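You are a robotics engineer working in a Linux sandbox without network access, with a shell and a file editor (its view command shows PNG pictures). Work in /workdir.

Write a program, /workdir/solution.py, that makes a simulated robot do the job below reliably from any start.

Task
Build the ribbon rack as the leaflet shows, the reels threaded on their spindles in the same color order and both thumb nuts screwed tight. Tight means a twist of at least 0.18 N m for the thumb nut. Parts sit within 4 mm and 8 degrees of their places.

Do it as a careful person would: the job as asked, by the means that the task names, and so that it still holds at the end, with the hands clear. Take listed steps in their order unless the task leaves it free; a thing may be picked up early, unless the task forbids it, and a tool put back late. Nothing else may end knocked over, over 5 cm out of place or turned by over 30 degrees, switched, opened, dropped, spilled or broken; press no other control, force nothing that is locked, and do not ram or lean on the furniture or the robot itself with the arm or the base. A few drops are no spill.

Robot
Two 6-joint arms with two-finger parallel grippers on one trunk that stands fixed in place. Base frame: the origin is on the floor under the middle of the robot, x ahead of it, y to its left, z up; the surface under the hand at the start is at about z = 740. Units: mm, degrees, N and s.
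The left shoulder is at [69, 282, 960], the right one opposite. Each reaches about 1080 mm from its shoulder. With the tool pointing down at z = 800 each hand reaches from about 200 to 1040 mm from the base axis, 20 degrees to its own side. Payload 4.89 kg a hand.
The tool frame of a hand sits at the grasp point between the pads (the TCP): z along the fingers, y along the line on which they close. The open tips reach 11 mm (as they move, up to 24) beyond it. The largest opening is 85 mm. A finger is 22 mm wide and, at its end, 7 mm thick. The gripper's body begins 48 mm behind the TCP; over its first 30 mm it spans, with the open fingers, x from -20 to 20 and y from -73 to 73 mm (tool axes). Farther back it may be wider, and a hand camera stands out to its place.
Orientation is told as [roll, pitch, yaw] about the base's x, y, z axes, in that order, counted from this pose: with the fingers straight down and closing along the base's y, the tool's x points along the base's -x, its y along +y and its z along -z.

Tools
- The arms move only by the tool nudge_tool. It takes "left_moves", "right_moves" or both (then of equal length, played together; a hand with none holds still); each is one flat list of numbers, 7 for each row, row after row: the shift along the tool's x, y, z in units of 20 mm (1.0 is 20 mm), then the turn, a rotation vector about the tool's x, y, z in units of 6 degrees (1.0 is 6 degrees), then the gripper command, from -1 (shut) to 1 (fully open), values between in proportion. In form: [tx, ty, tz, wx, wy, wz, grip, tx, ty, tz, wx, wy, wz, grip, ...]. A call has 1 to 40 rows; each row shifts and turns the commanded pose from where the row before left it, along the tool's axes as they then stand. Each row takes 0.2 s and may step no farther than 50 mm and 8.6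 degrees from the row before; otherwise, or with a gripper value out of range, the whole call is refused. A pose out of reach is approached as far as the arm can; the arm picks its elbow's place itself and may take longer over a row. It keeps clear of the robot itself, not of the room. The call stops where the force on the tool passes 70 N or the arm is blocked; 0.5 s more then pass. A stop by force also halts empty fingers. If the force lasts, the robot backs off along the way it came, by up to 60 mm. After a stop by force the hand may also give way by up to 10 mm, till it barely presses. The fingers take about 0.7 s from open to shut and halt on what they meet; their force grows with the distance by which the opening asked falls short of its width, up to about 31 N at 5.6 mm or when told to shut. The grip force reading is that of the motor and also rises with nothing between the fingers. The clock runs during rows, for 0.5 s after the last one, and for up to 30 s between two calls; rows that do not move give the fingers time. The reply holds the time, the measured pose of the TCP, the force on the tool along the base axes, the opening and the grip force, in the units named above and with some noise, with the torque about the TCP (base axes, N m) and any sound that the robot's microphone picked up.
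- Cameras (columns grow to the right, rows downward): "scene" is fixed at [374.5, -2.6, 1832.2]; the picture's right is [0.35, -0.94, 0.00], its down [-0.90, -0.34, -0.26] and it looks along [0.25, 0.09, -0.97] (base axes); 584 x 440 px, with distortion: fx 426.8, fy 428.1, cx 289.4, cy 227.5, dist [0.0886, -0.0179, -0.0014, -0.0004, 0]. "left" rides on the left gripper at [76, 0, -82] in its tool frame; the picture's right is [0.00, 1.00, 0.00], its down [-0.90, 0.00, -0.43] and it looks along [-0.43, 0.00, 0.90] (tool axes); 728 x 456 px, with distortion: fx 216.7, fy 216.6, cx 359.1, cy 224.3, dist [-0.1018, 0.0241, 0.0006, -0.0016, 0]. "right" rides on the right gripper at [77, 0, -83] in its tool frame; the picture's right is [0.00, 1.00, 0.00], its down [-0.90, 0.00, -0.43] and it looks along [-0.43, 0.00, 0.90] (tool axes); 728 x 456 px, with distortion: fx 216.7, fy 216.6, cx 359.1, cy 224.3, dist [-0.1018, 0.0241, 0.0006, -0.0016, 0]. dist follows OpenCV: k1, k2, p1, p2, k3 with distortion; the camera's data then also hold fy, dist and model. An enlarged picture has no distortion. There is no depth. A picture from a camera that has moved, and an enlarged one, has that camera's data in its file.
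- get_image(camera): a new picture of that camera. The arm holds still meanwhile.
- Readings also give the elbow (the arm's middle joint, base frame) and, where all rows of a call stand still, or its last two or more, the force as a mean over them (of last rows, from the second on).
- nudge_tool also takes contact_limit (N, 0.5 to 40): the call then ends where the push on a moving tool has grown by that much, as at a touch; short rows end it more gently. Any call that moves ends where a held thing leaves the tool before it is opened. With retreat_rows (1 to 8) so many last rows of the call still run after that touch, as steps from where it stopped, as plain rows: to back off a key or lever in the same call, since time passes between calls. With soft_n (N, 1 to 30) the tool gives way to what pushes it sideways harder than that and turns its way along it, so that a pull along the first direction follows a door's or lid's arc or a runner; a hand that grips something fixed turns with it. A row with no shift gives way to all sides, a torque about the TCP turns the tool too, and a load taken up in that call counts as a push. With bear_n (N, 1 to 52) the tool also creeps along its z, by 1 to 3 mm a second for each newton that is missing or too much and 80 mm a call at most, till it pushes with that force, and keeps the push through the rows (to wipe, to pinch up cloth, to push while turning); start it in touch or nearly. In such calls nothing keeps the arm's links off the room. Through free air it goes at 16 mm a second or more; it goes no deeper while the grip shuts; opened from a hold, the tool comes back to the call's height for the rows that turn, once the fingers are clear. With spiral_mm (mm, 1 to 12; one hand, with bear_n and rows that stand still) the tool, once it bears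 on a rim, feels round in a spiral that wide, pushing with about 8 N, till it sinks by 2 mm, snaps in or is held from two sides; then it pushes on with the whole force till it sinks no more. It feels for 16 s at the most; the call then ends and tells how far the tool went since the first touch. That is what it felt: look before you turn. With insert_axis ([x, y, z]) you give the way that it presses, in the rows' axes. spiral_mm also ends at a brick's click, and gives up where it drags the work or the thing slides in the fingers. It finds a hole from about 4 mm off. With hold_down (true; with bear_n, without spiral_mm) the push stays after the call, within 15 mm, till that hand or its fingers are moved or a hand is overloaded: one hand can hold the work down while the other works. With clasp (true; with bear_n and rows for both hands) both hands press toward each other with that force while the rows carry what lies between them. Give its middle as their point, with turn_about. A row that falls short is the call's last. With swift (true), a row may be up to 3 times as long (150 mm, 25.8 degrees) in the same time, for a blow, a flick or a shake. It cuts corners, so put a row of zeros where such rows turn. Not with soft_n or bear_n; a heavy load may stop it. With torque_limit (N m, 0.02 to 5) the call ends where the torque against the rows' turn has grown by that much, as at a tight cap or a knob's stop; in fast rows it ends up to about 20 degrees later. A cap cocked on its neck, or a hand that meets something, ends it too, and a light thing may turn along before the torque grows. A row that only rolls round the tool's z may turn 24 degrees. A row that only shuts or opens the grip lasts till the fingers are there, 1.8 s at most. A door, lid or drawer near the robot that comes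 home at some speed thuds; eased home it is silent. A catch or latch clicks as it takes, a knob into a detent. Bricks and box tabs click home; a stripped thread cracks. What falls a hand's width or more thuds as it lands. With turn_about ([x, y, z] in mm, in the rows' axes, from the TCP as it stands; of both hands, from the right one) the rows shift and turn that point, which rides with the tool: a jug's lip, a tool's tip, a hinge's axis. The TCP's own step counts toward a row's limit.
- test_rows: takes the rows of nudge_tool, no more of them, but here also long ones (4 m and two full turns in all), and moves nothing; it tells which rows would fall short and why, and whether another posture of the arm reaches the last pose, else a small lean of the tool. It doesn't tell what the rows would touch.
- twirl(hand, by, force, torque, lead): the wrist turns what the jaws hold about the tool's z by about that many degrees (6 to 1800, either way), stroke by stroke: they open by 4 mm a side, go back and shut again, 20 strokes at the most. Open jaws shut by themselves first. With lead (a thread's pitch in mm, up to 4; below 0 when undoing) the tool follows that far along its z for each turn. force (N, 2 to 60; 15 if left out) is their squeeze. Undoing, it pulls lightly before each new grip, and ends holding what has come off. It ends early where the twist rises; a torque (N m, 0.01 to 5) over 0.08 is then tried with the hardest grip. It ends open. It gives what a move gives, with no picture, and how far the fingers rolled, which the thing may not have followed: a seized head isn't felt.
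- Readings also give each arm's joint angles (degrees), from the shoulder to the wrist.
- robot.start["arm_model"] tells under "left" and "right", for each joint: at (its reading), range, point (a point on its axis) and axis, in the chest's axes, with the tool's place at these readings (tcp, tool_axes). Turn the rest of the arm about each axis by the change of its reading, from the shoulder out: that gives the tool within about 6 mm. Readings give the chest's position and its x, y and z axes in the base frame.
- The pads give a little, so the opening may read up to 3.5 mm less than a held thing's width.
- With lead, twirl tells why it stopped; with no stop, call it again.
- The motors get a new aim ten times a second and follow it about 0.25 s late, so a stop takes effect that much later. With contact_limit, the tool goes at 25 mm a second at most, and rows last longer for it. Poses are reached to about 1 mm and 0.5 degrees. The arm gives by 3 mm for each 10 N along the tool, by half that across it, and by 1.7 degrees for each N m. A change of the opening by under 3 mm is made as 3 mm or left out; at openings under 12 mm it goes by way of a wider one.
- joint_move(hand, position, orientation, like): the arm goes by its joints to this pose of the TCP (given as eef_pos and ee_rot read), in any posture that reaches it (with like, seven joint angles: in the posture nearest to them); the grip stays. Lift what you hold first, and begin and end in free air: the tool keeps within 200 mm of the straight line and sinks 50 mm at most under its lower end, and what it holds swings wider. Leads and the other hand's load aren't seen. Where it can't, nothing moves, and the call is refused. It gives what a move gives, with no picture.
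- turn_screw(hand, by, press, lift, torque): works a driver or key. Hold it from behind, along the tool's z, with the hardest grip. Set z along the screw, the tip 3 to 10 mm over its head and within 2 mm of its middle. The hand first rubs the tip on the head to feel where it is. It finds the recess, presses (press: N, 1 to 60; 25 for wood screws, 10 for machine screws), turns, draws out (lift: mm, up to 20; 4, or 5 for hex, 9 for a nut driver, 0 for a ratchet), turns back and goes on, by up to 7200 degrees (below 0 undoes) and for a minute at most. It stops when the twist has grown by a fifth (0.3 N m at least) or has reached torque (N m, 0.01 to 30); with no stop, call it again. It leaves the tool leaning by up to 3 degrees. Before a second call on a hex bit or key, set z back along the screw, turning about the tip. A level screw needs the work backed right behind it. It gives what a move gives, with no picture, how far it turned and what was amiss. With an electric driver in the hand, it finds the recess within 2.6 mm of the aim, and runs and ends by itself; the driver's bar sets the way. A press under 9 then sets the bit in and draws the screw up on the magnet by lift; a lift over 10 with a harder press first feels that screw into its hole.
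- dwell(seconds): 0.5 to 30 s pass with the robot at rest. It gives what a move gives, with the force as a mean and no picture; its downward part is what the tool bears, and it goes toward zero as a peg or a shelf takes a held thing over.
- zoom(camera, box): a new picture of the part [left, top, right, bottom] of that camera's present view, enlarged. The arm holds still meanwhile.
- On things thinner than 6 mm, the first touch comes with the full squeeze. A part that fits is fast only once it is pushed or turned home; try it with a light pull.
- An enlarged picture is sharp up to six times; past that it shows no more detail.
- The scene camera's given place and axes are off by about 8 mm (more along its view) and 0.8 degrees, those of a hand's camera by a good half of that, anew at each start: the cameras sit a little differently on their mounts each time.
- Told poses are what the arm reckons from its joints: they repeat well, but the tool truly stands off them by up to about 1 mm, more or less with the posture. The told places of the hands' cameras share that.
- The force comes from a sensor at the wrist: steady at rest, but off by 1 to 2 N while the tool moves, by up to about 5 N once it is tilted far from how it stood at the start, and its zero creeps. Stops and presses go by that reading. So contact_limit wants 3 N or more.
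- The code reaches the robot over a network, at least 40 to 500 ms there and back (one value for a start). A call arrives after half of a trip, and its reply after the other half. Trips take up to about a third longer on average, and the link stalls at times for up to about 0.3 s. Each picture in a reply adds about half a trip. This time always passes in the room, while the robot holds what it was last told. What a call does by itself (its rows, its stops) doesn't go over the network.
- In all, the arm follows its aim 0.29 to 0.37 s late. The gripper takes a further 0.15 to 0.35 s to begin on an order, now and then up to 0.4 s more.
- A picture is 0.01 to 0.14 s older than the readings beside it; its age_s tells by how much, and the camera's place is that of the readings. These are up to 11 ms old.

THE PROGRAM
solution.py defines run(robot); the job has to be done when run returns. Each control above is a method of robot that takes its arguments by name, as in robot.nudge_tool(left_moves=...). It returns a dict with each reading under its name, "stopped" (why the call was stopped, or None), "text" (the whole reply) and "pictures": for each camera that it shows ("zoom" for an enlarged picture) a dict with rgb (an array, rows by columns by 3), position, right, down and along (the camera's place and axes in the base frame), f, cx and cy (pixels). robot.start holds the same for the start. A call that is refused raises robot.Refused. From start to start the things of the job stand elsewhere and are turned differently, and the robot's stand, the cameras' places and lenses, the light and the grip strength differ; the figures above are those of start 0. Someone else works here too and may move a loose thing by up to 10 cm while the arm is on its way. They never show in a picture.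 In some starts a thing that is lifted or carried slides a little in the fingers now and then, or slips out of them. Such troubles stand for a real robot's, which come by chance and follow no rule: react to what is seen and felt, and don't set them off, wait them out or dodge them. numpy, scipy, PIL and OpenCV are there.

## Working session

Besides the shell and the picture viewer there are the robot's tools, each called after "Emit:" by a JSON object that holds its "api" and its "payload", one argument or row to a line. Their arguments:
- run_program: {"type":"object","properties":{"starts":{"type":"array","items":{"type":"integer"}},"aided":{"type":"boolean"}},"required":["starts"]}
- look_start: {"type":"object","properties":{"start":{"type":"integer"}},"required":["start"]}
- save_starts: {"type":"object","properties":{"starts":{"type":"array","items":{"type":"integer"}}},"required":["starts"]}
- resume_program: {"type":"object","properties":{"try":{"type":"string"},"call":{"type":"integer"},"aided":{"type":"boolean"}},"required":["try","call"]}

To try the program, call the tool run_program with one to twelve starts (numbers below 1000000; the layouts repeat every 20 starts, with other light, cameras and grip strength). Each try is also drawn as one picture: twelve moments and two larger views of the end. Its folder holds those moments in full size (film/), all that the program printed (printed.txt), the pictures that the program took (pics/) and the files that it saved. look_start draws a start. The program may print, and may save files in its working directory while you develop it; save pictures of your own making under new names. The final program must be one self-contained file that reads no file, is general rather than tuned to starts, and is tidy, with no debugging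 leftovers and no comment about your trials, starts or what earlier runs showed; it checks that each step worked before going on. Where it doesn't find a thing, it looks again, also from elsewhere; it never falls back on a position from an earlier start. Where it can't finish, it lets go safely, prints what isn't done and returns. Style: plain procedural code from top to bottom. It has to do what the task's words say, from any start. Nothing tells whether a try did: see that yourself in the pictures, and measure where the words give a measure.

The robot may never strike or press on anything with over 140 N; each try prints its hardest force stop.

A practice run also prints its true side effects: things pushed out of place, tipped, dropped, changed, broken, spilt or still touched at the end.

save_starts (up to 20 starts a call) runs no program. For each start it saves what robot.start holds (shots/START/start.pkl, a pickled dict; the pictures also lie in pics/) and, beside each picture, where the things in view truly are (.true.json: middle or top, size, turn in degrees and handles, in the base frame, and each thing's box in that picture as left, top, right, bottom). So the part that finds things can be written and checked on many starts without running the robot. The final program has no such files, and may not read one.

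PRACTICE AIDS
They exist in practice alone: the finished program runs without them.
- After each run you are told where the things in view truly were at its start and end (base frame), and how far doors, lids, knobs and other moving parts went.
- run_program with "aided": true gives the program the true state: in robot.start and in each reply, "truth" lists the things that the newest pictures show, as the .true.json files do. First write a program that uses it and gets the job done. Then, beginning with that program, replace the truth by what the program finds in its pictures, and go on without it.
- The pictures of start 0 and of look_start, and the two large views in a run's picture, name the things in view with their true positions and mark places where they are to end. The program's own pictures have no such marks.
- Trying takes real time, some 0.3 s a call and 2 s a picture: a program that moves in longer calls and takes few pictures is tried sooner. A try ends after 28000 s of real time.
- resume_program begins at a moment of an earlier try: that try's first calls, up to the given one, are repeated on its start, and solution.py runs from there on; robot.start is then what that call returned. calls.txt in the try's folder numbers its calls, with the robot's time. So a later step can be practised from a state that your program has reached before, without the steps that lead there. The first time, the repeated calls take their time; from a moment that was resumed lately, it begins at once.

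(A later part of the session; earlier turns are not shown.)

```bash
cd /workdir && cat src/70_steps.py
```

```text
# ---------------------------------------------------------------- the leaflet's steps

def ways_of(kind):
    return ANY_WAY if kind == "nut" else EITHER_WAY


def grips_for(hand, kind, roll, places, yaws):
    """Grips (cost, pose) on a part that let the hand bring it to its place, the upright ones at the least cost."""
    pitches = (0,) if kind == "nut" and not roll else (0, -8, 8, -16, 16, -24, 24)
    grips = [(abs(pitch) / 3, grip_pose(kind, roll, yaw, pitch, end))
             for yaw in yaws for pitch in pitches for end in ((1, -1) if roll else (1,))]
    return [(cost, grip) for cost, grip in grips if roll or gets_to(hand, places, grip)]


def passing_place(giver, grips):
    """A pose of the giver's part at which the other hand can take it, and that hand's grip."""
    taker, part, options = OTHER[giver], world["held"][giver], []
    for ahead, yaw, (cost, grip) in product((-120, -190), range(0, 360, 15), grips):
        pose = frame(world["base"][:3, 3] + (ahead, 0, 185), (0, 0, yaw)) @ spin(x=-part["roll"] / 2)
        tools = {giver: pose @ inverse(part["grip"]), taker: pose @ grip}
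        if all(reachable(hand, tool) and SIGN[hand] * tool[1, 2] < -0.45 for hand, tool in tools.items()):
            cost += sum(wrist_roll(hand, tool) / 60 + 4 * SIGN[hand] * tool[1, 2] - 3 * min(tool[2, 0], 0)
                        for hand, tool in tools.items())
            options.append((cost - ahead / 100, pose, grip))
    for _, pose, grip in sorted(options, key=lambda option: option[0])[:40]:
        if (can_follow(giver, *route(giver, pose @ inverse(part["grip"]), world["mat"] + 160))
                and can_follow(taker, *route(taker, pose @ grip @ shift(z=-95), world["mat"] + 200), pose @ grip)):
            return pose, grip
    raise Setback(f"the {part['kind']} cannot be passed to the {taker} hand")


def hand_over(giver, places):
    """Passes a part that is held by its flank or its underside to the other hand, which grips it by its top."""
    taker, part = OTHER[giver], world["held"][giver]
    kind = part["kind"]
    yaws = (90, 270) if kind == "nut" else (0, 180)
    if SIGN[giver] * world["aim"][giver][1, 3] < 150:
        park(giver)
    park(taker)
    pose, grip = passing_place(giver, grips_for(taker, kind, 0, places, yaws) or grips_for(taker, kind, 0, [], yaws))
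    carry(giver, pose)
    world["opening"][taker] = GRIPS[kind][0][1] + 8
    travel(taker, pose @ grip @ shift(z=-85), world["mat"] + 200, step=30)
    goal = line_up(giver, pose, 4, both=True) @ grip
    world["way out"][taker] = goal @ shift(z=-75)
    move(taker, goal @ shift(z=-60), step=15)
    if feel(taker, goal, 6) > 3:
        raise Setback(f"the {taker} hand does not get round the {kind}")
    grasp(taker, part, 0, grip)
    del world["way out"][taker]
    let_go(giver, 90)
    park(giver)
    return taker


def handiest(point, place):
    """The hand on the point's side, unless it has to stretch farther to bring a thing from there to the place."""
    poses = [hand_pose(spot + (0, 0, 60)) for spot in (point, place[:3, 3])]
    return min(HANDS, key=lambda hand: max(700, *(stretch(hand, pose) for pose in poses)) - SIGN[hand] * point[1] / 20)


def fetch(kind, place):
    """Has a hand hold such a part by its top, in a way that lets it reach the place. Returns the hand."""
    places = [world["base"] @ place @ turn for turn in ways_of(kind)]
    hand = next((hand for hand in HANDS if world["held"][hand]), None)
    if not hand:
        hand, thing = locate(kind, None, lambda point: handiest(point, places[0]))
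        if thing["pose"][2, 1] < -0.7:
            thing["pose"] = thing["pose"] @ spin(z=180)
        roll = max(GRIPS[kind], key=lambda roll: (thing["pose"] @ spin(x=roll))[2, 2])
        yaws = range(0, 360, 15) if kind == "nut" else (0, 180)
        pick(hand, thing, grips_for(hand, kind, roll, places, yaws) or grips_for(hand, kind, roll, [], yaws), roll)
    if world["held"][hand]["roll"]:
        return hand_over(hand, places)
    if kind == "hoop" or world["held"][hand]["setbacks"]:
        gauge(hand)
    return hand


def sight_part(hand, kind, place, spread, reels, blockers):
    """Looks from two sides at a part that should be at this place in the rack. Returns it as a thing."""
    pose = world["base"] @ place
    part = {"kind": kind, "reels": reels, "views": [], "spread": np.array(spread)}
    hull = np.vstack([apply(where, hull_points(shape)) for shape, where in pieces(kind, pose, reels)])
    outward = np.sign(place[1, 3]) if abs(place[1, 3]) > 20 else 0
    for pitch, across in ((5, 50 * outward), (-20, -25 * outward)):
        point = pose[:3, 3] + across * world["base"][:3, 1]
        look = viewpoint(hand, point, 175, yaw_of(world["base"]), pitch, 0 if world["held"][hand] else 8)
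        travel(hand, look, world["mat"] + 145, step=30)
        part["views"].append(close_up(hand, hull, 8))
    fits = [(doubt, fit_held(part["views"], part, shift(z=rise) @ pose, loose * part["spread"], 3 * loose,
                             blockers + held_parts(hand)))
            for rise, loose, doubt in ((0, 1, 0), (4, 1, 0.04), (0, 2.5, 0.08))]
    _, (share, pose, reels, _) = max(fits, key=lambda trial: trial[1][0] - trial[0])
    return dict(part, pose=pose, reels=reels, score=share, misfit=None)


def remeasure(hand, side, kind):
    """The pose in the base's frame that a side has now, as the side itself or its stud shows it."""
    _, place, _ = world["built"][f"{side} side"]
    blockers = [(shape, pose) for shape, pose in rack_parts() if shape is not SHAPES["side"]]
    part = sight_part(hand, kind, place, (1, 0.6, 0.2, 0.5, 0.1, 0.4), {}, blockers)
    if part["score"] < 0.45:
        raise Setback(f"the {side} side is not seen in its place")
    return inverse(world["base"]) @ part["pose"]


def sign_off(hand, name, kind, place, reels):
    """Checks that a part just put in sits in its place, and notes it as built; if not, takes it up again."""
    part = sight_part(hand, kind, place, (1.2, 0.8, 1.5, 1.5, 1.2, 0.7), reels, rack_parts())
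    seen = inverse(world["base"]) @ part["pose"]
    if part["score"] < 0.55:
        world["things"].append(dict(part, views=[], score=1.0))
        raise Setback(f"the {name} is not seen in its place")
    if distance(seen, place) > 3.2 or np.linalg.norm(turn_of(inverse(place) @ seen)) > 6:
        pick(hand, part, grips_for(hand, kind, 0, [], (0, 180)))
        raise Setback(f"the {name} does not sit in its place")
    world["built"][name] = (kind, place, part["reels"])


def landed(name):
    """Whether a part that left the fingers over its place sits there, though that try failed."""
    hand, *part = world["offered"].pop(name, [None])
    if not hand or world["held"][hand]:
        return False
    find_base(hand)
    sign_off(hand, name, *part)
    return True


def fit_bar(name, kind, place, hover):
    """Puts a side, a keeper strip or the hoop in its place."""
    if landed(name):
        return
    hand = fetch(kind, place)
    world["offered"][name] = (hand, kind, place, {})
    find_base(hand)
    if kind == "keeper":
        place = remeasure(hand, name.split()[0], "side") @ KEEPER_PLACE
    seat = facing(hand, world["base"] @ place, EITHER_WAY)
    carry(hand, shift(z=hover + 12) @ seat)
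    insert(hand, seat, hover)
    let_go(hand, 60)
    sign_off(hand, name, kind, place, {})


def fit_side(side):
    fit_bar(f"{side} side", "side", SIDE_PLACES[side], 22)


def fit_keeper(side):
    fit_bar(f"{side} keeper", "keeper", SIDE_PLACES[side] @ KEEPER_PLACE, 23)


def fit_hoop():
    fit_bar("hoop", "hoop", HOOP_PLACE, 27)


def push_reel_on(goals, outer):
    """Pushes the reel in the right hand over the spindle's tip, along it and, if it is the outer one, home."""
    try:
        if feel("right", goals[0], 6, 2) or feel("right", goals[1], 7, 4) > 1.5:
            raise Setback("the reel does not go onto the spindle")
        if outer and feel("right", goals[2], 4, 1.3) > 5.5:
            raise Setback("the reel does not go home")
    except Setback:
        if world["held"]["right"]:
            raise


def threading_place(grip):
    """Where to hold the spindle for a reel in this grip, and the right hand's pose to look at it from."""
    pitch = np.degrees(np.arcsin(-inverse(grip)[0, 2]))
    for yaw in (60, 80, 100, 45):
        station = frame(world["base"][:3, 3] + (-110, 50, 173 - 4 * pitch), (0, 0, yaw))
        poses = [station @ OUTWARD @ shift(*spot) @ inverse(grip)
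                 for spot in ((50 - 1.5 * pitch, -85, 155), (0, 0, 135), (0, 0, 40))]
        if can_follow("right", *poses):
            return station, poses[0]
    raise Setback("the right hand cannot bring the reel to the spindle")


def thread_reel(colour, end, outer):
    """Threads a reel onto this end (1 or -1) of the spindle in the left hand."""
    spindle = world["held"]["left"]
    if not world["held"]["right"]:
        _, thing = locate("reel", colour, lambda point: "right")
        pick("right", thing, [((15 - pitch) / 8, grip_pose("reel", 0, yaw, pitch))
                              for yaw in range(0, 360, 15) for pitch in (15, 7, 0, -10)])
    reel = world["held"]["right"]
    station, lookout = threading_place(reel["grip"])
    level = station @ spin(z=0 if end < 0 else 180)
    travel("right", lookout, world["mat"] + 130, step=35)
    axis = line_up("left", level, 3, both=True) @ inverse(level) @ station @ OUTWARD
    move("right", axis @ shift(z=125) @ inverse(reel["grip"]), step=20)
    now = measure_held("right")
    if reel["misfit"] and min(reel["misfit"], key=reel["misfit"].get) != colour:
        move("right", lookout, step=25)
        put_down("right")
        raise Setback(f"the reel in the hand is not {colour}")
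    bias = world["aim"]["right"] @ reel["grip"] @ inverse(now)
    clear, near, *goals = [bias @ axis @ shift(z=z) @ inverse(reel["grip"])
                           for z in (125, 113, 95, 63 if outer else 43, 55)]
    world["way out"]["right"] = clear
    move("right", near, step=10)
    push_reel_on(goals, outer)
    world["held"]["right"] = None
    spindle["reels"] = {name: x if x * end < 0 else end * 25 for name, x in spindle["reels"].items()}
    spindle["reels"][colour] = end * (47 if outer else 32)
    set_opening("right", 72)
    move("right", clear, lookout, step=25)
    del world["way out"]["right"]
    measure_held("left", both=True)
    move("right", hand_pose(lookout[:3, 3] + (0, -60, 0)))
    if spindle["seen"][colour] < 0.6:
        del spindle["reels"][colour]
        raise Setback(f"the {colour} reel did not stay on the spindle")


def fit_spindle(row):
    """Takes a spindle by its collar in the left hand, threads its four reels and lays it in the sides' slots."""
    name = f"{row} spindle"
    left_outer, left_inner, right_inner, right_outer = COLOUR_ORDER[row]
    if landed(name):
        return
    if not world["held"]["left"]:
        _, thing = locate("spindle", None, lambda point: "left")
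        pick("left", thing, [(0, grip_pose("spindle", 0, yaw, 0)) for yaw in (0, 180)])
        carry("left", frame(world["base"][:3, 3] + (-110, 250, 113)))
    for colour, end, outer in ((left_inner, 1, False), (left_outer, 1, True),
                               (right_inner, -1, False), (right_outer, -1, True)):
        if colour not in threaded():
            thread_reel(colour, end, outer)
    spindle = world["held"]["left"]
    world["offered"][name] = ("left", "spindle", SPINDLE_PLACES[row], spindle["reels"])
    find_base("left", 90)
    place = world["base"] @ SPINDLE_PLACES[row]
    seat = next((place @ spin(x=lean) for lean in range(0, -40, -4)
                 if gets_to("left", [shift(z=12) @ place @ spin(x=lean)], inverse(spindle["grip"]))), place)
    carry("left", shift(z=62) @ seat)
    insert("left", seat, 54, (0.7, 0.9, 2.5))
    let_go("left", 70)
    sign_off("left", name, "spindle", SPINDLE_PLACES[row], spindle["reels"])


def roll_nut(hand, centre, roll):
    """Turns the held nut about its centre, bearing lightly on it, till the wrist has this roll."""
    turn = roll - arm_state(hand, world["aim"][hand])[3]
    yaws = 8 * np.sign(turn) * np.arange(abs(turn) // 8 + 1)
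    play(hand, [about(centre, (0, 0, yaw)) @ world["aim"][hand] for yaw in yaws], bear_n=3)


def start_nut(side):
    """Sets a thumb nut on the side's stud, turns it back till it sinks onto it, and on till its thread has taken."""
    hand = fetch("nut", SIDE_PLACES[side] @ NUT_PLACE)
    find_base(hand)
    place = frame((remeasure(hand, side, "stud") @ NUT_PLACE)[:3, 3])
    seat = facing(hand, world["base"] @ place, ANY_WAY)
    carry(hand, shift(z=26) @ seat)
    pose = line_up(hand, shift(z=15) @ seat, (0.7, 0.7, 1.5))
    start = read_pose(hand)
    if lower(hand, pose, shift(z=6) @ seat, 3) > 2.5:
        feel_round(hand, 2.5)
    centre = (pose + read_pose(hand) - start)[:3, 3]
    roll_nut(hand, centre, 135)
    if not 2 < (pose - seat + read_pose(hand) - start)[2, 3] < 8:
        raise Setback("the nut does not sink onto the stud")
    world["held"][hand] = None
    world["started"][side] = (hand, place)
    roll_nut(hand, centre, -135)
    set_opening(hand, 35)


def fit_nut(side):
    """Screws a thumb nut down on the side's keeper strip, till the wrist feels it tight."""
    if side not in world["started"]:
        start_nut(side)
    hand, place = world["started"][side]
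    grip = grip_pose("nut", 0, 0, 0)
    if distance(world["aim"][hand], world["base"] @ place @ grip) > 15:
        seat = frame((world["base"] @ place)[:3, 3], (0, 0, arm_state(hand, world["base"] @ place @ grip)[0]))
        world["opening"][hand] = 38
        travel(hand, shift(z=25) @ seat @ grip, world["mat"] + 145)
        feel(hand, shift(z=3) @ seat @ grip, 6)
    for _ in range(5):
        aim = world["aim"][hand]
        move(hand, hand_pose((*aim[:2, 3], (world["base"] @ place @ grip)[2, 3] + 3), yaw_of(aim @ spin(y=180))))
        report = command("twirl", hand=hand, by=1800, torque=TIGHTENING, lead=1.0)["text"]
        world["aim"][hand], world["opening"][hand] = read_pose(hand), max(read_gap(hand), 38)
        if "stopped" in report:
            break
    move(hand, shift(z=45) @ world["aim"][hand], step=15)
    nut = sight_part(hand, "nut", place, (1.5, 1.5, 1.2, 1.5, 1.5, 0), {}, rack_parts())
    seen = inverse(world["base"]) @ nut["pose"]
    if nut["score"] < 0.6 or "nothing" in report:
        del world["started"][side]
        raise Setback(f"the {side} nut did not stay on the stud")
    world["started"][side] = (hand, shift(*(seen - place)[:2, 3]) @ place)
    if seen[2, 3] > place[2, 3] + 2.5 or "torque asked for" not in report:
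        raise Setback(f"the {side} nut is not tight")
    world["built"][f"{side} nut"] = ("nut", place, {})


def prepare():
    """Finds the base, calibrates both cameras on it and surveys the table."""
    base = spot_base()
    world["fence"] = base[1, 3] - ELBOW_ROOM
    for hand in ("right", "left"):
        park(OTHER[hand])
        world["base"] = base = calibrate(hand, base)
        world["mat"] = base[2, 3] - 22
        colour = colour_at(take_picture(hand), base, np.vstack([circle(r, -22)[8:29] for r in (125, 137, 150)]))
        world["mat colour"][hand] = np.log(colour + 5)
        for spot in FIRST_SPOTS[hand]:
            survey(hand, spot, STANCES, as_delivered=True)
```

```bash
cd /workdir && cat src/60_handling.py
```

```text
# ---------------------------------------------------------------- picking and placing

def grip_pose(kind, roll, yaw, pitch, end=1):
    """The tool's pose in the frame of a part that it grips."""
    width, _, (x, y, z) = GRIPS[kind][roll]
    return frame((end * x, y, z), (roll, 0, 0)) @ hand_pose((0, 0, 0), yaw, pitch) @ shift(z=-tip_depth(width))


def gets_to(hand, places, grip):
    """Whether the hand can bring a part in this grip to one of the places, if there are any."""
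    return not places or any(reachable(hand, place @ grip, shift(z=50) @ place @ grip) for place in places)


def spare_grips(kind, roll):
    """Grips (cost, pose) anywhere along a part and at any lean, good enough to move it to a free spot."""
    width, _, (_, y, z) = GRIPS[kind][roll]
    yaws = (0, 180) if kind in SPARE_SPOTS else range(0, 360, 30)
    leans = min(24, 500 / (width + 8)) * np.linspace(-1, 1, 5)
    grips = []
    for x, yaw, pitch, lean in product(SPARE_SPOTS.get(kind, [0]), yaws, (-20, 0, 20), leans):
        tips = hand_pose((0, 0, (width / 2 + 10) * np.radians(abs(lean))), yaw, pitch) @ spin(x=lean)
        grips.append(((abs(x) + abs(pitch) + 2 * abs(lean)) / 20,
                      frame((x, y, z), (roll, 0, 0)) @ tips @ shift(z=-tip_depth(width))))
    return grips


def fingertips(pose, opening):
    return apply(pose, [(0, side * (opening / 2 + 4), tip_depth(opening)) for side in (-1, 1)])


def choose_grip(hand, thing, grips, opening):
    """Of the grips (cost, pose in the thing's frame) a handy one or None, and the room that the fingers have in it."""
    options, gripper = [(np.inf, None, -np.inf)], gripper_points(opening)
    for cost, grip in grips:
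        pose = thing["pose"] @ grip
        if reachable(hand, pose, shift(z=60) @ pose):
            points, tips = apply(pose, gripper), fingertips(pose, opening)
            blocked = sum(np.linalg.norm(tips - tip, axis=1).min() < 12 for tip in world["blocked"])
            room = min(room_at(points, thing), 8) - 3 * blocked
            sunk = world["mat"] + 1 - points[:, 2].min()
            if sunk > 0:
                cost += 8 * over_mat(thing["views"][0], points[points[:, 2] < world["mat"] + 4]) + max(sunk - 8, 0)
            cost += wrist_roll(hand, pose) / 60 + 6 * abs(pose[2, 1]) - room - 2 * min(room, 0)
            options.append((cost, grip, room))
    return min(options, key=lambda option: option[0])[1:]


def grasp(hand, thing, roll, grip, leeway=0.0):
    """Shuts the fingers on a thing and checks that they hold it; a round thing gets its x along the pads."""
    width, opening, _ = GRIPS[thing["kind"]][roll]
    set_opening(hand, 0)
    if not max(width - 4.5 - leeway, 1.5) < read_gap(hand) < width + 2.5 + leeway:
        set_opening(hand, opening)
        raise Setback(f"the fingers missed the {thing['kind']}")
    if not SHAPES[thing["kind"]]["free"][5]:
        grip = spin(z=-yaw_of(grip @ spin(y=180))) @ grip
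    world["held"][hand] = dict(thing, roll=roll, grip=inverse(grip), gap=read_gap(hand), setbacks=0)


def pick(hand, thing, grips, roll=0):
    """Takes a thing that has been examined, and lifts it; one that is hemmed in is only moved to a free spot."""
    kind, shape = thing["kind"], SHAPES[thing["kind"]]
    width, opening, spot = GRIPS[kind][roll]
    thing["score"] -= 0.1
    grip, room = choose_grip(hand, thing, grips, opening)
    hemmed_in = room < -3 and not in_holder(thing) and not on_rim(thing)
    if hemmed_in:
        grip, _ = choose_grip(hand, thing, spare_grips(kind, roll), opening)
    if grip is None:
        raise Setback(f"the {kind} is out of the {hand} hand's reach")
    up = (thing["pose"] @ spin(x=roll))[:3, 2]
    hull = apply(thing["pose"], hull_points(shape))
    depth = (hull @ up).max() - apply(thing["pose"], spot) @ up
    world["opening"][hand] = min(opening + 20 * (room > 3), 85)
    travel(hand, frame((depth + 24) * up) @ thing["pose"] @ grip, world["mat"] + 135)
    near = close_up(hand, hull, 6)
    blockers = rack_parts() + world["holders"] + pieces(kind, thing["pose"], thing["reels"])[1:]
    pose, _ = fit(thing["views"] + [near], shape, thing["pose"], thing["spread"], 4, blockers)
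    if fit([near], shape, pose, (0.7, 0.7, 0.3, 0, 0, 0), 2, blockers)[1] < 0.5:
        raise Setback(f"the {kind} is no longer where it was")
    floor = np.clip(apply(pose, hull_points(shape))[:, 2].min(), world["mat"] - 8, world["mat"])
    sunk = floor + 0.8 - apply(pose @ grip, gripper_points(width))[:, 2].min()
    grip = inverse(pose) @ shift(z=max(sunk, 0)) @ pose @ grip
    goal = world["aim"][hand] @ inverse(near["tool"]) @ pose @ grip
    world["opening"][hand] = opening
    move(hand, frame((depth + 8) * up) @ goal)
    short = feel(hand, goal, 6)
    if short > max(0.3 * depth, 2.5):
        world["blocked"] += list(fingertips(goal, opening))
        raise Setback(f"the fingers met something on the way to the {kind}")
    if short:
        move(hand, shift(z=1.2) @ world["aim"][hand])
    grasp(hand, dict(thing, pose=pose), roll, inverse(pose) @ read_pose(hand), 8 * hemmed_in)
    forget(thing)
    world.update(blocked=[], tried=[], fallen=[])
    if in_holder(thing):
        world["holders"].append((HOLDERS[kind], pose))
    move(hand, shift(z=30) @ world["aim"][hand], step=12)
    if hemmed_in:
        put_down(hand)
        raise Setback(f"the {kind} was hemmed in")


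def fit_held(views, part, pose, spread, reach, blockers):
    """Fits a held part, and the reels that may slide along it. Returns share, pose, reels and their shares."""
    free = np.flatnonzero(SHAPES[part["kind"]]["free"])

    def unpack(q):
        six = np.zeros(6)
        six[free] = q[:len(free)]
        reels = {colour: x + slid for (colour, x), slid in zip(part["reels"].items(), q[len(free):])}
        return pose @ frame(six[:3], six[3:]), reels

    q, hits = solve(lambda q: [(view, *piece) for view in views for piece in pieces(part["kind"], *unpack(q))],
                    [*spread[free]] + [1.5] * len(part["reels"]), reach, blockers)
    count = 1 + len(part["reels"])
    shares = {colour: np.concatenate(hits[k::count] + [[0.6]]).mean() for k, colour in enumerate(part["reels"], 1)}
    return (np.concatenate(hits).mean(), *unpack(q), shares)


def measure_held(hand, both=False):
    """Finds how the held part sits in the fingers now, with one camera or both. Returns the part's pose."""
    part = world["held"][hand]
    hull = np.vstack([apply(pose, hull_points(shape)) for shape, pose in held_parts(hand)])
    views = [close_up(camera, hull, 8) for camera in (hand, OTHER[hand])[:1 + both]]
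    tool = views[0]["tool"]
    best = (0.55, None)
    for reach, loose, doubt in ((2, 0.15, 0), (4, 1, 0.04), (9, 3, 0.06))[both:]:
        if best[0] < 0.88 - doubt:
            play = (2.5 * loose, 1, 2.5 * loose, 3 if part["kind"] == "hoop" else 0.7, 3 * loose, 1)
            share, *result = fit_held(views, part, tool @ part["grip"], in_own_axes(part["grip"], play), reach,
                                      views[0]["blockers"] + held_parts(OTHER[hand]))
            best = max(best, (share - doubt, (loose, *result)), key=lambda trial: trial[0])
    if not best[1]:
        raise Setback(f"the {part['kind']} cannot be made out in the fingers")
    loose, pose, _, part["seen"] = best[1]
    if part["kind"] == "reel":
        part["misfit"] = ribbon_misfit(views, pose)
    if loose >= 1:
        part["grip"] = inverse(tool) @ pose
    return pose


def line_up(hand, target, tolerance, both=False):
    """Brings the held part to the target pose, by what the cameras show. Returns the pose that it has then."""
    part = world["held"][hand]
    hull = hull_points(SHAPES[part["kind"]])
    move(hand, target @ inverse(part["grip"]), step=20, turn=7)
    for attempt in range(4):
        pose = measure_held(hand, both)
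        error = apply(target, hull) - apply(pose, hull)
        if attempt == 3 or np.all(np.abs(error) < tolerance):
            return pose
        goal = target @ inverse(pose) @ world["aim"][hand]
        move(hand, shift(z=3) @ goal, goal, step=10)


def lower(hand, pose, seat, limit=5.0):
    """Lowers the held part from its pose till it rests. Returns how far over the seat it came to rest."""
    start = read_pose(hand)[2, 3]
    drop = pose[2, 3] - seat[2, 3]
    feel(hand, shift(z=-drop - 2.5) @ world["aim"][hand], limit, 1.3)
    return drop - (start - read_pose(hand)[2, 3])


def let_go(hand, rise=45.0):
    """Opens the fingers round the held part and draws them straight back."""
    part, world["held"][hand] = world["held"][hand], None
    set_opening(hand, GRIPS[part["kind"]][part["roll"]][1])
    move(hand, world["aim"][hand] @ shift(z=-rise), step=15)


def feel_round(hand, width):
    """Bears on the rim that the held part has caught on and feels round for the way in. Returns how far it sank."""
    start = read_pose(hand)
    play(hand, [world["aim"][hand]] * 2, bear_n=4, spiral_mm=width, insert_axis=(-start[2, :3]).tolist())
    return start[2, 3] - read_pose(hand)[2, 3]


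def insert(hand, seat, hover, tolerance=(0.7, 0.6, 1.5)):
    """Lowers the held part into its seat from so high above it, and feels round for the way in where it catches."""
    for width in (2, 3):
        high = lower(hand, line_up(hand, shift(z=hover) @ seat, tolerance), seat)
        if high >= 4:
            high -= feel_round(hand, width)
        if high < 4:
            return
        move(hand, shift(z=hover - high + 2) @ world["aim"][hand], step=10)
    raise Setback(f"the {world['held'][hand]['kind']} does not go home")


def carry(hand, target):
    """Carries the held part over the rack to above the target."""
    part = world["held"][hand]
    hang = read_pose(hand)[2, 3] - min(apply(pose, hull_points(shape))[:, 2].min() for shape, pose in held_parts(hand))
    make_room(hand, target[:3, 3])
    travel(hand, target @ inverse(part["grip"]), world["mat"] + 112 + max(hang, 25), step=30)


def facing(hand, place, turns):
    """Of a place's equal attitudes (turns), the one that suits the hand with the part as it is held."""
    grip = inverse(world["held"][hand]["grip"])
    options = [place @ turn for turn in turns if gets_to(hand, [place @ turn], grip)]
    if not options:
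        raise Setback(f"the {hand} hand does not reach the place")
    return min(options, key=lambda pose: wrist_roll(hand, pose @ grip))


def gauge(hand):
    """Measures the held part with both cameras, the other hand's looking at its flank."""
    other = OTHER[hand]
    pose = facing(hand, frame(world["base"][:3, 3] + (-120, 0, 135)), EITHER_WAY)
    carry(hand, pose)
    travel(other, viewpoint(other, pose[:3, 3], 290, 0, 8, 8, (-50 * SIGN[other], 0, 0)), world["mat"] + 200, step=30)
    measure_held(hand, both=True)
    park(other)


def put_down(hand):
    """Lays the held part on a free spot of the mat; one that stood on its rim is tilted, so that it settles flat."""
    part = world["held"][hand]
    spots = [world["base"][:3, 3] + (x, SIGN[hand] * y, -22) for x in range(-130, 40, 20) for y in range(190, 380, 20)]
    spot = max(spots, key=lambda spot: min(room_at(spot[None] + (0, 0, 10), None), 95))
    attitude = hand_pose((0, 0, 0), 0, 40) @ part["grip"] if on_rim(part) else spin(x=-part["roll"])
    rest = facing(hand, frame(spot), [turn @ attitude for turn in ANY_WAY])
    hull = np.vstack([apply(pose, hull_points(shape)) for shape, pose in pieces(part["kind"], rest, part["reels"])])
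    rest = shift(z=world["mat"] - hull[:, 2].min()) @ rest
    carry(hand, shift(z=110) @ rest)
    feel(hand, shift(z=-12) @ rest @ inverse(part["grip"]), 5)
    let_go(hand)
    world["things"].append(dict(part, pose=rest, views=[], score=1.0))
    world["offered"].clear()


def lay_flat(hand, thing):
    """Takes a reel or a nut that stands on its rim across that rim, and lays it down, its top up if it can."""
    pose = thing["pose"]
    thing["pose"] = pose @ spin(z=np.degrees(np.arctan2(-pose[2, 0], pose[2, 1])))
    grips = [((pitch + abs(lean)) / 10, spin(z=lean) @ grip_pose(thing["kind"], -90, yaw, pitch))
             for yaw in (90, 270) for pitch in (-25, -12, 0) for lean in range(-24, 25, 12)]
    pick(hand, thing, [(cost + 4 * (thing["kind"] == "nut" and grip[2, 0] < 0), grip) for cost, grip in grips], -90)
    put_down(hand)
```

```bash
cd /workdir && cat src/00_head.py src/10_geometry.py src/25_design.py src/40_motion.py src/90_run.py
```

```text
"""Builds the ribbon rack of the leaflet: sides, two loaded spindles, keeper strips, thumb nuts, guide hoop.

Lengths are in mm, angles in degrees, forces in N; poses are 4x4 matrices in the robot's base frame.
"""
from itertools import product

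import cv2
import numpy as np
from scipy.optimize import least_squares, linear_sum_assignment
from scipy.spatial.transform import Rotation


# ---------------------------------------------------------------- geometry

def frame(position=(0, 0, 0), turn=(0, 0, 0)):
    """A 4x4 pose from a position and a rotation vector in degrees."""
    T = np.eye(4)
    T[:3, :3] = cv2.Rodrigues(np.radians(np.array(turn, float)))[0]
    T[:3, 3] = position
    return T


def shift(x=0.0, y=0.0, z=0.0):
    return frame((x, y, z))


def spin(x=0.0, y=0.0, z=0.0):
    return frame(turn=(x, y, z))


def about(point, turn):
    """A turn about this point."""
    return frame(point, turn) @ frame(-np.asarray(point))


def inverse(T):
    return np.linalg.inv(T)


def apply(T, points):
    return np.asarray(points, float) @ T[:3, :3].T + T[:3, 3]


def turn_of(T):
    """The rotation vector of a pose, in degrees."""
    return np.degrees(Rotation.from_matrix(T[:3, :3]).as_rotvec())


def yaw_of(T):
    return np.degrees(np.arctan2(T[1, 0], T[0, 0]))


def unit(v):
    return v / np.maximum(np.linalg.norm(v, axis=-1, keepdims=True), 1e-9)


def distance(A, B):
    return np.linalg.norm(A[:3, 3] - B[:3, 3])


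def turned_onto(a, b):
    """The least rotation that takes direction a to direction b."""
    axis = np.cross(a, b)
    return frame(turn=unit(axis) * np.degrees(np.arctan2(np.linalg.norm(axis), np.dot(a, b))))


def hand_pose(position, yaw=0.0, pitch=0.0):
    """A tool pose that points down; a positive pitch leans its tip toward its camera's side."""
    return frame(position, (0, 0, yaw)) @ spin(y=pitch + 180)

# The leaflet: the colours on each spindle from left to right.
COLOUR_ORDER = {"back": ("blue", "purple", "pink", "black"), "front": ("red", "orange", "yellow", "green")}

# Each ribbon's red, green and blue as shares of its reel's white.
RIBBONS = {"blue": (0.28, 0.48, 0.88), "purple": (0.51, 0.34, 0.77), "pink": (0.98, 0.64, 0.82),
           "black": (0.22, 0.22, 0.23), "red": (0.82, 0.26, 0.29), "orange": (0.96, 0.58, 0.23),
           "yellow": (0.98, 0.88, 0.29), "green": (0.31, 0.66, 0.39)}

# Places in the base's frame, and in a side's frame.
SIDE_PLACES = {"left": shift(13.5, 69, 54), "right": shift(13.5, -69, 54)}
SPINDLE_PLACES = {"back": frame((49.5, 0, 34.5), (0, 0, 90)), "front": frame((-22.5, 0, 34.5), (0, 0, 90))}
HOOP_PLACE = frame((-72.5, 0, 32), (0, 0, 90))
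KEEPER_PLACE = shift(z=9)
NUT_PLACE = shift(z=23)
RACK_HEIGHT = 58

# The turn from a spindle's frame to that of a reel before its -x end.
OUTWARD = spin(y=-90)

# The turns after which a long part and a round one look the same.
EITHER_WAY = [np.eye(4), spin(z=180)]
ANY_WAY = [spin(z=yaw) for yaw in range(0, 360, 15)]

# How a part is gripped, by the turn about its x that the hand comes from (0: from its top):
# its width, the opening that goes round it, and where the fingertips go.
GRIPS = {"side": {0: (16, 30, (0, 0, -32)), -90: (72, 83, (48, -6, -36))},
         "keeper": {0: (16, 25, (0, 0, -8)), -90: (15.5, 26, (39, -6, -7.7)), 180: (16, 26, (26, 0, -1.5))},
         "hoop": {0: (6, 20, (0, 0, -8)), -90: (6, 20, (31, -2.5, 0))},
         "nut": {0: (26, 35, (0, 0, -9)), -90: (26, 35, (0, -5, -4.7)), 180: (26, 35, (0, 0, -1.5))},
         "reel": {0: (56, 67, (0, 0, -16)), -90: (56, 67, (0, -9, -11))},
         "spindle": {0: (18, 30, (0, 0, -12))}}

# Where else along a long part the fingers can hold it.
SPARE_SPOTS = {"side": (-48, -20, 20, 48), "keeper": range(-48, 49, 16), "hoop": range(-30, 31, 15),
               "spindle": (-45, -27, 0, 27, 45)}

# How a part may rest, the usual way first: its attitude, the height over the mat at which its outline is
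# sought, the band of heights that this outline spans, and the turns to try.
ALL_ROUND, HALF_ROUND, COARSELY = range(0, 360, 4), range(0, 180, 4), range(0, 360, 30)
STANCES = {
    "reel": [(np.eye(4), 22, 1.5, [0]), (shift(y=-11) @ spin(x=90), 28, 30, range(0, 180, 8)),
             (spin(x=28), 32, 20, COARSELY)],
    "nut": [(np.eye(4), 14, 1.5, [0]), (shift(z=-9.4) @ spin(x=180), 9.4, 1.5, [0]),
            (shift(y=-7) @ spin(x=90), 13, 15, range(0, 360, 12)), (spin(x=35), 12, 20, COARSELY)],
    "side": [(np.eye(4), 72, 1.5, HALF_ROUND), (shift(0, -36, -8) @ spin(x=90), 16, 1.5, ALL_ROUND)],
    "spindle": [(np.eye(4), 17, 1.5, range(0, 180, 2)), (np.eye(4), 9, 1.5, range(0, 180, 2))],
    "hoop": [(np.eye(4), 50, 1.5, range(0, 180, 3)), (shift(y=-25) @ spin(x=90), 3, 1.5, ALL_ROUND)],
    "keeper": [(np.eye(4), 15.5, 1.5, HALF_ROUND), (shift(0, -8, -8) @ spin(x=90), 16, 1.5, ALL_ROUND),
               (shift(z=-9) @ spin(x=180), 9, 1.5, HALF_ROUND)],
}

# How unsure the shifts and turns of a resting part are, if it is level, if it leans and if it leans steeply.
LEVEL, LEANING, STEEP = (3, 3, 0.4, 0.3, 0.3, 2), (3, 3, 4, 6, 5, 2), (6, 6, 9, 20, 20, 6)

# The holders that the sides, the spindles and the hoop come in, in these parts' frames.
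HOLDERS = {"side": make_shape([((-42, -15, -72), (42, 15, -59))]),
           "spindle": make_shape([((s * 49, -14, -17), (s * 61, 14, 3)) for s in (-1, 1)]),
           "hoop": make_shape([((-63, -11, -50), (63, 11, -33))])}

# The twist (N m) to which the thumb nuts are screwed down, and how many setbacks in a row end the job.
TIGHTENING = 0.25
PATIENCE = 10

# How far to the right of the base's middle a forearm may go without nearing the wall.
ELBOW_ROOM = 570

# Where to look for parts, from the base's middle: at first with each hand, and then for a part that is missing.
FIRST_SPOTS = {"right": [(-90, 0), (-90, -200), (-90, -400), (110, -310)], "left": [(-90, 200), (-90, 380)]}
SEARCH_SPOTS = [(x, y) for x in (-90, 110, -200) for y in (-400, -200, 0, 200, 400)] + [(0, 520)]


# ---------------------------------------------------------------- the robot

HANDS = ("left", "right")
OTHER = {"left": "right", "right": "left"}
SIGN = {"left": 1, "right": -1}
world = {}


class Setback(Exception):
    """A step went wrong and can be tried again; the weight tells how much patience that costs."""

    def __init__(self, message, weight=1):
        super().__init__(message)
        self.weight = weight


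def command(name, **arguments):
    """Calls one of the robot's controls and keeps its readings."""
    try:
        reply = getattr(world["robot"], name)(**arguments)
    except world["robot"].Refused as refusal:
        raise Setback(f"{name} was refused: {refusal}")
    if "left_eef_pos" in reply:
        world["reading"] = reply
    return reply


def read_pose(hand):
    pose = frame(world["reading"][hand + "_eef_pos"])
    pose[:3, :3] = Rotation.from_euler("xyz", world["reading"][hand + "_ee_rot"], degrees=True).as_matrix()
    return pose @ spin(y=180)


def read_gap(hand):
    return world["reading"][hand + "_finger_gap"]


def arm_state(hand, pose):
    """For a tool pose: the arm's heading, its forearm's end from the shoulder, the tool's lean and its roll."""
    wrist = apply(pose, (0, 0, -242)) - world["shoulder"][hand]
    heading = np.arctan2(wrist[1], wrist[0]) + SIGN[hand] * np.arcsin(min(1, 134 / np.hypot(*wrist[:2])))
    normal = np.array([-np.sin(heading), np.cos(heading), 0])
    forearm = wrist - 100 * unit(np.cross(pose[:3, 2], normal))
    lean = turned_onto((0, 0, -1), pose[:3, 2])
    roll = (yaw_of(inverse(lean) @ pose @ spin(y=180)) - np.degrees(heading) + 180) % 360 - 180
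    return np.degrees(heading), forearm - normal * (forearm @ normal), turn_of(lean), roll


def stretch(hand, pose):
    return np.linalg.norm(arm_state(hand, pose)[1])


def wrist_roll(hand, pose):
    return abs(arm_state(hand, pose)[3])


def reachable(hand, *poses):
    """Whether the arm gets to all these poses, with its wrist bent and its forearm clear of the wall on the right."""
    for pose in poses:
        heading, forearm, _, roll = arm_state(hand, pose)
        if not (230 < np.linalg.norm(forearm) < 808 and abs(roll) < 160 and abs((spin(z=-heading) @ pose)[1, 2]) < 0.94
                and world["shoulder"][hand][1] + forearm[1] > world["fence"]):
            return False
    return True


def between(hand, start, end, step, turn, ease):
    """Poses along a straight line; the wrist rolls the way round that its joint allows."""
    (heading0, _, lean0, roll0), (heading1, _, lean1, roll1) = arm_state(hand, start), arm_state(hand, end)

    def pose_at(k):
        yaw = (1 - k) * (heading0 + roll0) + k * (heading1 + roll1)
        return frame((1 - k) * start[:3, 3] + k * end[:3, 3], (1 - k) * lean0 + k * lean1) @ hand_pose((0, 0, 0), yaw)

    swing = max(np.linalg.norm(turn_of(inverse(pose_at(k)) @ pose_at(k + 0.02))) for k in (0, 0.5, 0.98)) / 0.02
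    ramp = 2 if ease else 0
    count = int(np.ceil(max(distance(start, end) / step, swing / turn, 1) - 1e-6)) + ramp
    speeds = np.minimum(np.minimum(np.arange(count), np.arange(count)[::-1]) + 1, ramp + 1)
    return [pose_at(k) for k in np.cumsum(speeds) / speeds.sum()]


def lose(hand):
    """Notes that the hand's part has fallen, and where to look for it first."""
    part, world["held"][hand] = world["held"][hand], None
    below = (read_pose(hand) @ part["grip"])[:2, 3] - part["pose"][:2, 3]
    world["things"].append(dict(part, pose=shift(*below) @ part["pose"], views=[], score=1.0))
    world["fallen"] = [middle_of(world["things"][-1])]
    raise Setback(f"the {part['kind']} slipped out of the {hand} hand")


def lag(hand):
    """How far the hand is from its commanded pose, with a degree counted as 3 mm."""
    error = inverse(world["aim"][hand]) @ read_pose(hand)
    return max(np.linalg.norm(error[:3, 3]), 3 * np.linalg.norm(turn_of(error)))


def rows_for(hand, poses):
    """The rows that lead from the hand's commanded pose through these poses."""
    steps = [inverse(before) @ after for before, after in zip([world["aim"][hand], *poses], poses)]
    grip = world["opening"][hand] / 42.5 - 1
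    return {hand + "_moves": [float(x) for step in steps for x in (*step[:3, 3] / 20, *turn_of(step) / 6, grip)]}


def path(hand, waypoints, step, turn, ease):
    """Poses along straight lines from the hand's commanded pose through the waypoints."""
    return [pose for start, end in zip([world["aim"][hand], *waypoints], waypoints)
            for pose in between(hand, start, end, step, turn, ease)]


def can_follow(hand, *waypoints):
    """Whether the robot reckons that the hand could go through these poses."""
    rows = rows_for(hand, path(hand, waypoints, 150, 20, ease=False))
    return "fall short" not in command("test_rows", **rows)["text"]


def play(hand, poses, **options):
    """Sends the hand through these poses, one a row. Returns why it was stopped, or None."""
    for first in range(0, len(poses), 40):
        batch = poses[first:first + 40]
        reply = command("nudge_tool", **rows_for(hand, batch), **options)
        stopped, world["aim"][hand] = reply["stopped"], batch[-1]
        if "out of reach" in reply["text"] and lag(hand) > 5:
            stopped = "it is out of reach"
        if stopped or "bear_n" in options:
            # A touch or a push changes the commanded position, but not the commanded attitude.
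            world["aim"][hand] = frame((read_pose(hand) - batch[-1])[:3, 3]) @ batch[-1]
            if not options or lag(hand) > 5:
                world["aim"][hand] = read_pose(hand)
        for holder, part in world["held"].items():
            if part and read_gap(holder) < max(part["gap"] - 5, part["gap"] / 3):
                lose(holder)
        if stopped:
            return stopped
    return None


def move(hand, *waypoints, step=40.0, turn=8.2, slack=5.0):
    """Moves through free air by way of these poses; the rows' drift is made up where it exceeds the slack."""
    stopped = play(hand, path(hand, waypoints, step, turn, ease=True) + [waypoints[-1]])
    if not stopped and lag(hand) > slack:
        force = np.linalg.norm(command("dwell", seconds=1.0)[hand + "_ft_force"])
        short = lag(hand)
        if short > slack and force > 8:
            stopped = "it presses on something"
        elif short > slack:
            world["aim"][hand] = read_pose(hand)
            stopped = "it fell short" if short > 15 else play(hand, path(hand, waypoints[-1:], 10, 4, ease=True))
    if stopped:
        raise Setback(f"the {hand} hand did not get there: {stopped}")


def at_height(hand, pose, z):
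    """The pose raised to this height, and drawn toward the shoulder as far as the arm's reach asks."""
    inward = unit((world["shoulder"][hand] - pose[:3, 3]) * [1, 1, 0])
    raised = [frame(k * inward + (0, 0, z - pose[2, 3])) @ pose for k in range(0, 100, 5)]
    return next((pose for pose in raised if stretch(hand, pose) < 810), raised[0])


def route(hand, goal, height):
    """Waypoints that lead up to this height at least, across, and down to the goal."""
    return [at_height(hand, pose, height) for pose in (world["aim"][hand], goal) if pose[2, 3] < height - 1] + [goal]


def travel(hand, goal, height, step=40.0):
    move(hand, *route(hand, goal, height), step=step, slack=2.5)


def feel(hand, goal, limit, step=4.0):
    """Moves straight to the goal, but stops at a touch. Returns how far it still is from the goal."""
    stopped = play(hand, path(hand, [goal], step, 2, ease=False), contact_limit=limit)
    return max(distance(read_pose(hand), goal), 0.01) if stopped else 0.0


def set_opening(hand, opening):
    world["opening"][hand] = float(np.clip(opening, 0, 85))
    play(hand, [world["aim"][hand]])


# ---------------------------------------------------------------- the hands' cameras

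def take_picture(hand, box=None):
    """A view from the hand's camera, enlarged to the box if there is one."""
    if box is None:
        picture = command("get_image", camera=hand)["pictures"][hand]
    else:
        picture = command("zoom", camera=hand, box=[int(x) for x in box])["pictures"]["zoom"]
    return make_view(hand, picture)


def make_view(hand, picture):
    """A picture with its camera's calibrated pose, and the tool's pose as the camera's place tells it."""
    told = frame(picture["position"])
    told[:3, :3] = Rotation.from_matrix(np.stack([picture[k] for k in ("right", "down", "along")], 1)).as_matrix()
    mounts = world["mounts"][hand]
    mounts.append(inverse(read_pose(hand)) @ told)
    world["mount"][hand] = frame(np.median([m[:3, 3] for m in mounts], 0), np.median([turn_of(m) for m in mounts], 0))
    tool = told @ inverse(world["mount"][hand])
    return {"image": cv2.GaussianBlur(picture["rgb"].astype(np.float32), (0, 0), 0.7),
            "pose": told @ world["correction"][hand], "tool": tool, "hand": hand,
            "f": picture["f"], "fy": picture.get("fy", picture["f"]), "cx": picture["cx"], "cy": picture["cy"],
            "dist": picture.get("dist", np.zeros(5)), "blockers": [(gripper_shape(read_gap(hand)), tool)]}


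def close_up(hand, points, margin):
    """An enlarged view that shows these base-frame points and a margin (mm) around them."""
    lens = dict(world["lens"][hand], pose=read_pose(hand) @ world["mount"][hand] @ world["correction"][hand])
    height, width = lens["image"].shape[:2]
    around = (np.reshape(points, (-1, 1, 3)) + margin * np.vstack([np.eye(3), -np.eye(3)])).reshape(-1, 3)
    pixels = np.clip(project(lens, around), 0, (width, height))
    half = np.array([width, height]) * np.clip((np.ptp(pixels, axis=0) / (width, height)).max(), 1 / 6, 0.8) / 2
    middle = np.clip((pixels.min(0) + pixels.max(0)) / 2, half, (width, height) - half)
    return take_picture(hand, [*(middle - half), *(middle + half)])


def looking_at(point, away, yaw=0.0, pitch=0.0, slant=10.0):
    """The tool pose from which the camera sees the point from that far, at a slant from the tool's direction."""
    turned = hand_pose((0, 0, 0), yaw, pitch)
    sight = np.array([-np.sin(np.radians(slant)), 0, np.cos(np.radians(slant))])
    return frame(point) @ turned @ inverse(frame(world["mount"]["left"][:3, 3] + away * sight))


def begin(robot):
    world.clear()
    start = robot.start
    world.update(robot=robot, reading=start, mount={}, fence=-np.inf, mounts={hand: [] for hand in HANDS},
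                 correction={hand: np.eye(4) for hand in HANDS})
    world["aim"] = {hand: read_pose(hand) for hand in HANDS}
    world["opening"] = {hand: 85.0 for hand in HANDS}
    world["shoulder"] = {hand: np.add(start["chest position"], start["arm_model"][hand]["point"][0]) for hand in HANDS}
    world["lens"] = {hand: make_view(hand, start["pictures"][hand]) for hand in HANDS}


# ---------------------------------------------------------------- the job

def back_off():
    """Takes both hands up, clear of the things."""
    for hand in ("right", "left"):
        if not world["held"][hand]:
            set_opening(hand, max(world["opening"][hand], 35))
        if hand in world["way out"]:
            move(hand, world["way out"].pop(hand), step=10)
        if world["aim"][hand][2, 3] < world["mat"] + 130:
            move(hand, at_height(hand, world["aim"][hand], world["mat"] + 135), step=15)


def persist(step, *arguments):
    """Does a step, and again after each setback while there is headway. Returns the last setback if it fails."""
    failures = []
    while True:
        try:
            if failures:
                back_off()
            for hand, part in world["held"].items():
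                if part and (on_rim(part) or part["setbacks"] == 2 and part["kind"] != "spindle"):
                    put_down(hand)
            return step(*arguments)
        except Setback as setback:
            for part in filter(None, world["held"].values()):
                part["setbacks"] += 1
            failures += [len(threaded())] * setback.weight
            if failures.count(failures[-1]) > PATIENCE:
                return setback


def clear_away():
    """Lays down what the hands still hold, and takes them away from the rack."""
    for hand in ("right", "left"):
        if world["held"][hand]:
            put_down(hand)
        park(hand)


def run(robot):
    begin(robot)
    world.update({"mat": 748.0, "mat colour": {}, "things": [], "holders": [], "built": {}, "offered": {},
                  "started": {}, "blocked": [], "tried": [], "fallen": [], "way out": {},
                  "held": {hand: None for hand in HANDS}})
    steps = [("finding the kit", prepare),
             ("the right side", fit_side, "right"), ("the left side", fit_side, "left"),
             ("the back spindle", fit_spindle, "back"), ("the front spindle", fit_spindle, "front"),
             ("the right keeper strip", fit_keeper, "right"), ("the left keeper strip", fit_keeper, "left"),
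             ("the right thumb nut", fit_nut, "right"), ("the left thumb nut", fit_nut, "left"),
             ("the guide hoop", fit_hoop)]
    for done, (_, *step) in enumerate(steps):
        setback = persist(*step)
        if setback:
            print(f"Stopped, as {setback}. Not done: {', '.join(name for name, *_ in steps[done:])}.")
            persist(back_off)
            break
    else:
        print("The ribbon rack is built.")
    persist(clear_away)
```

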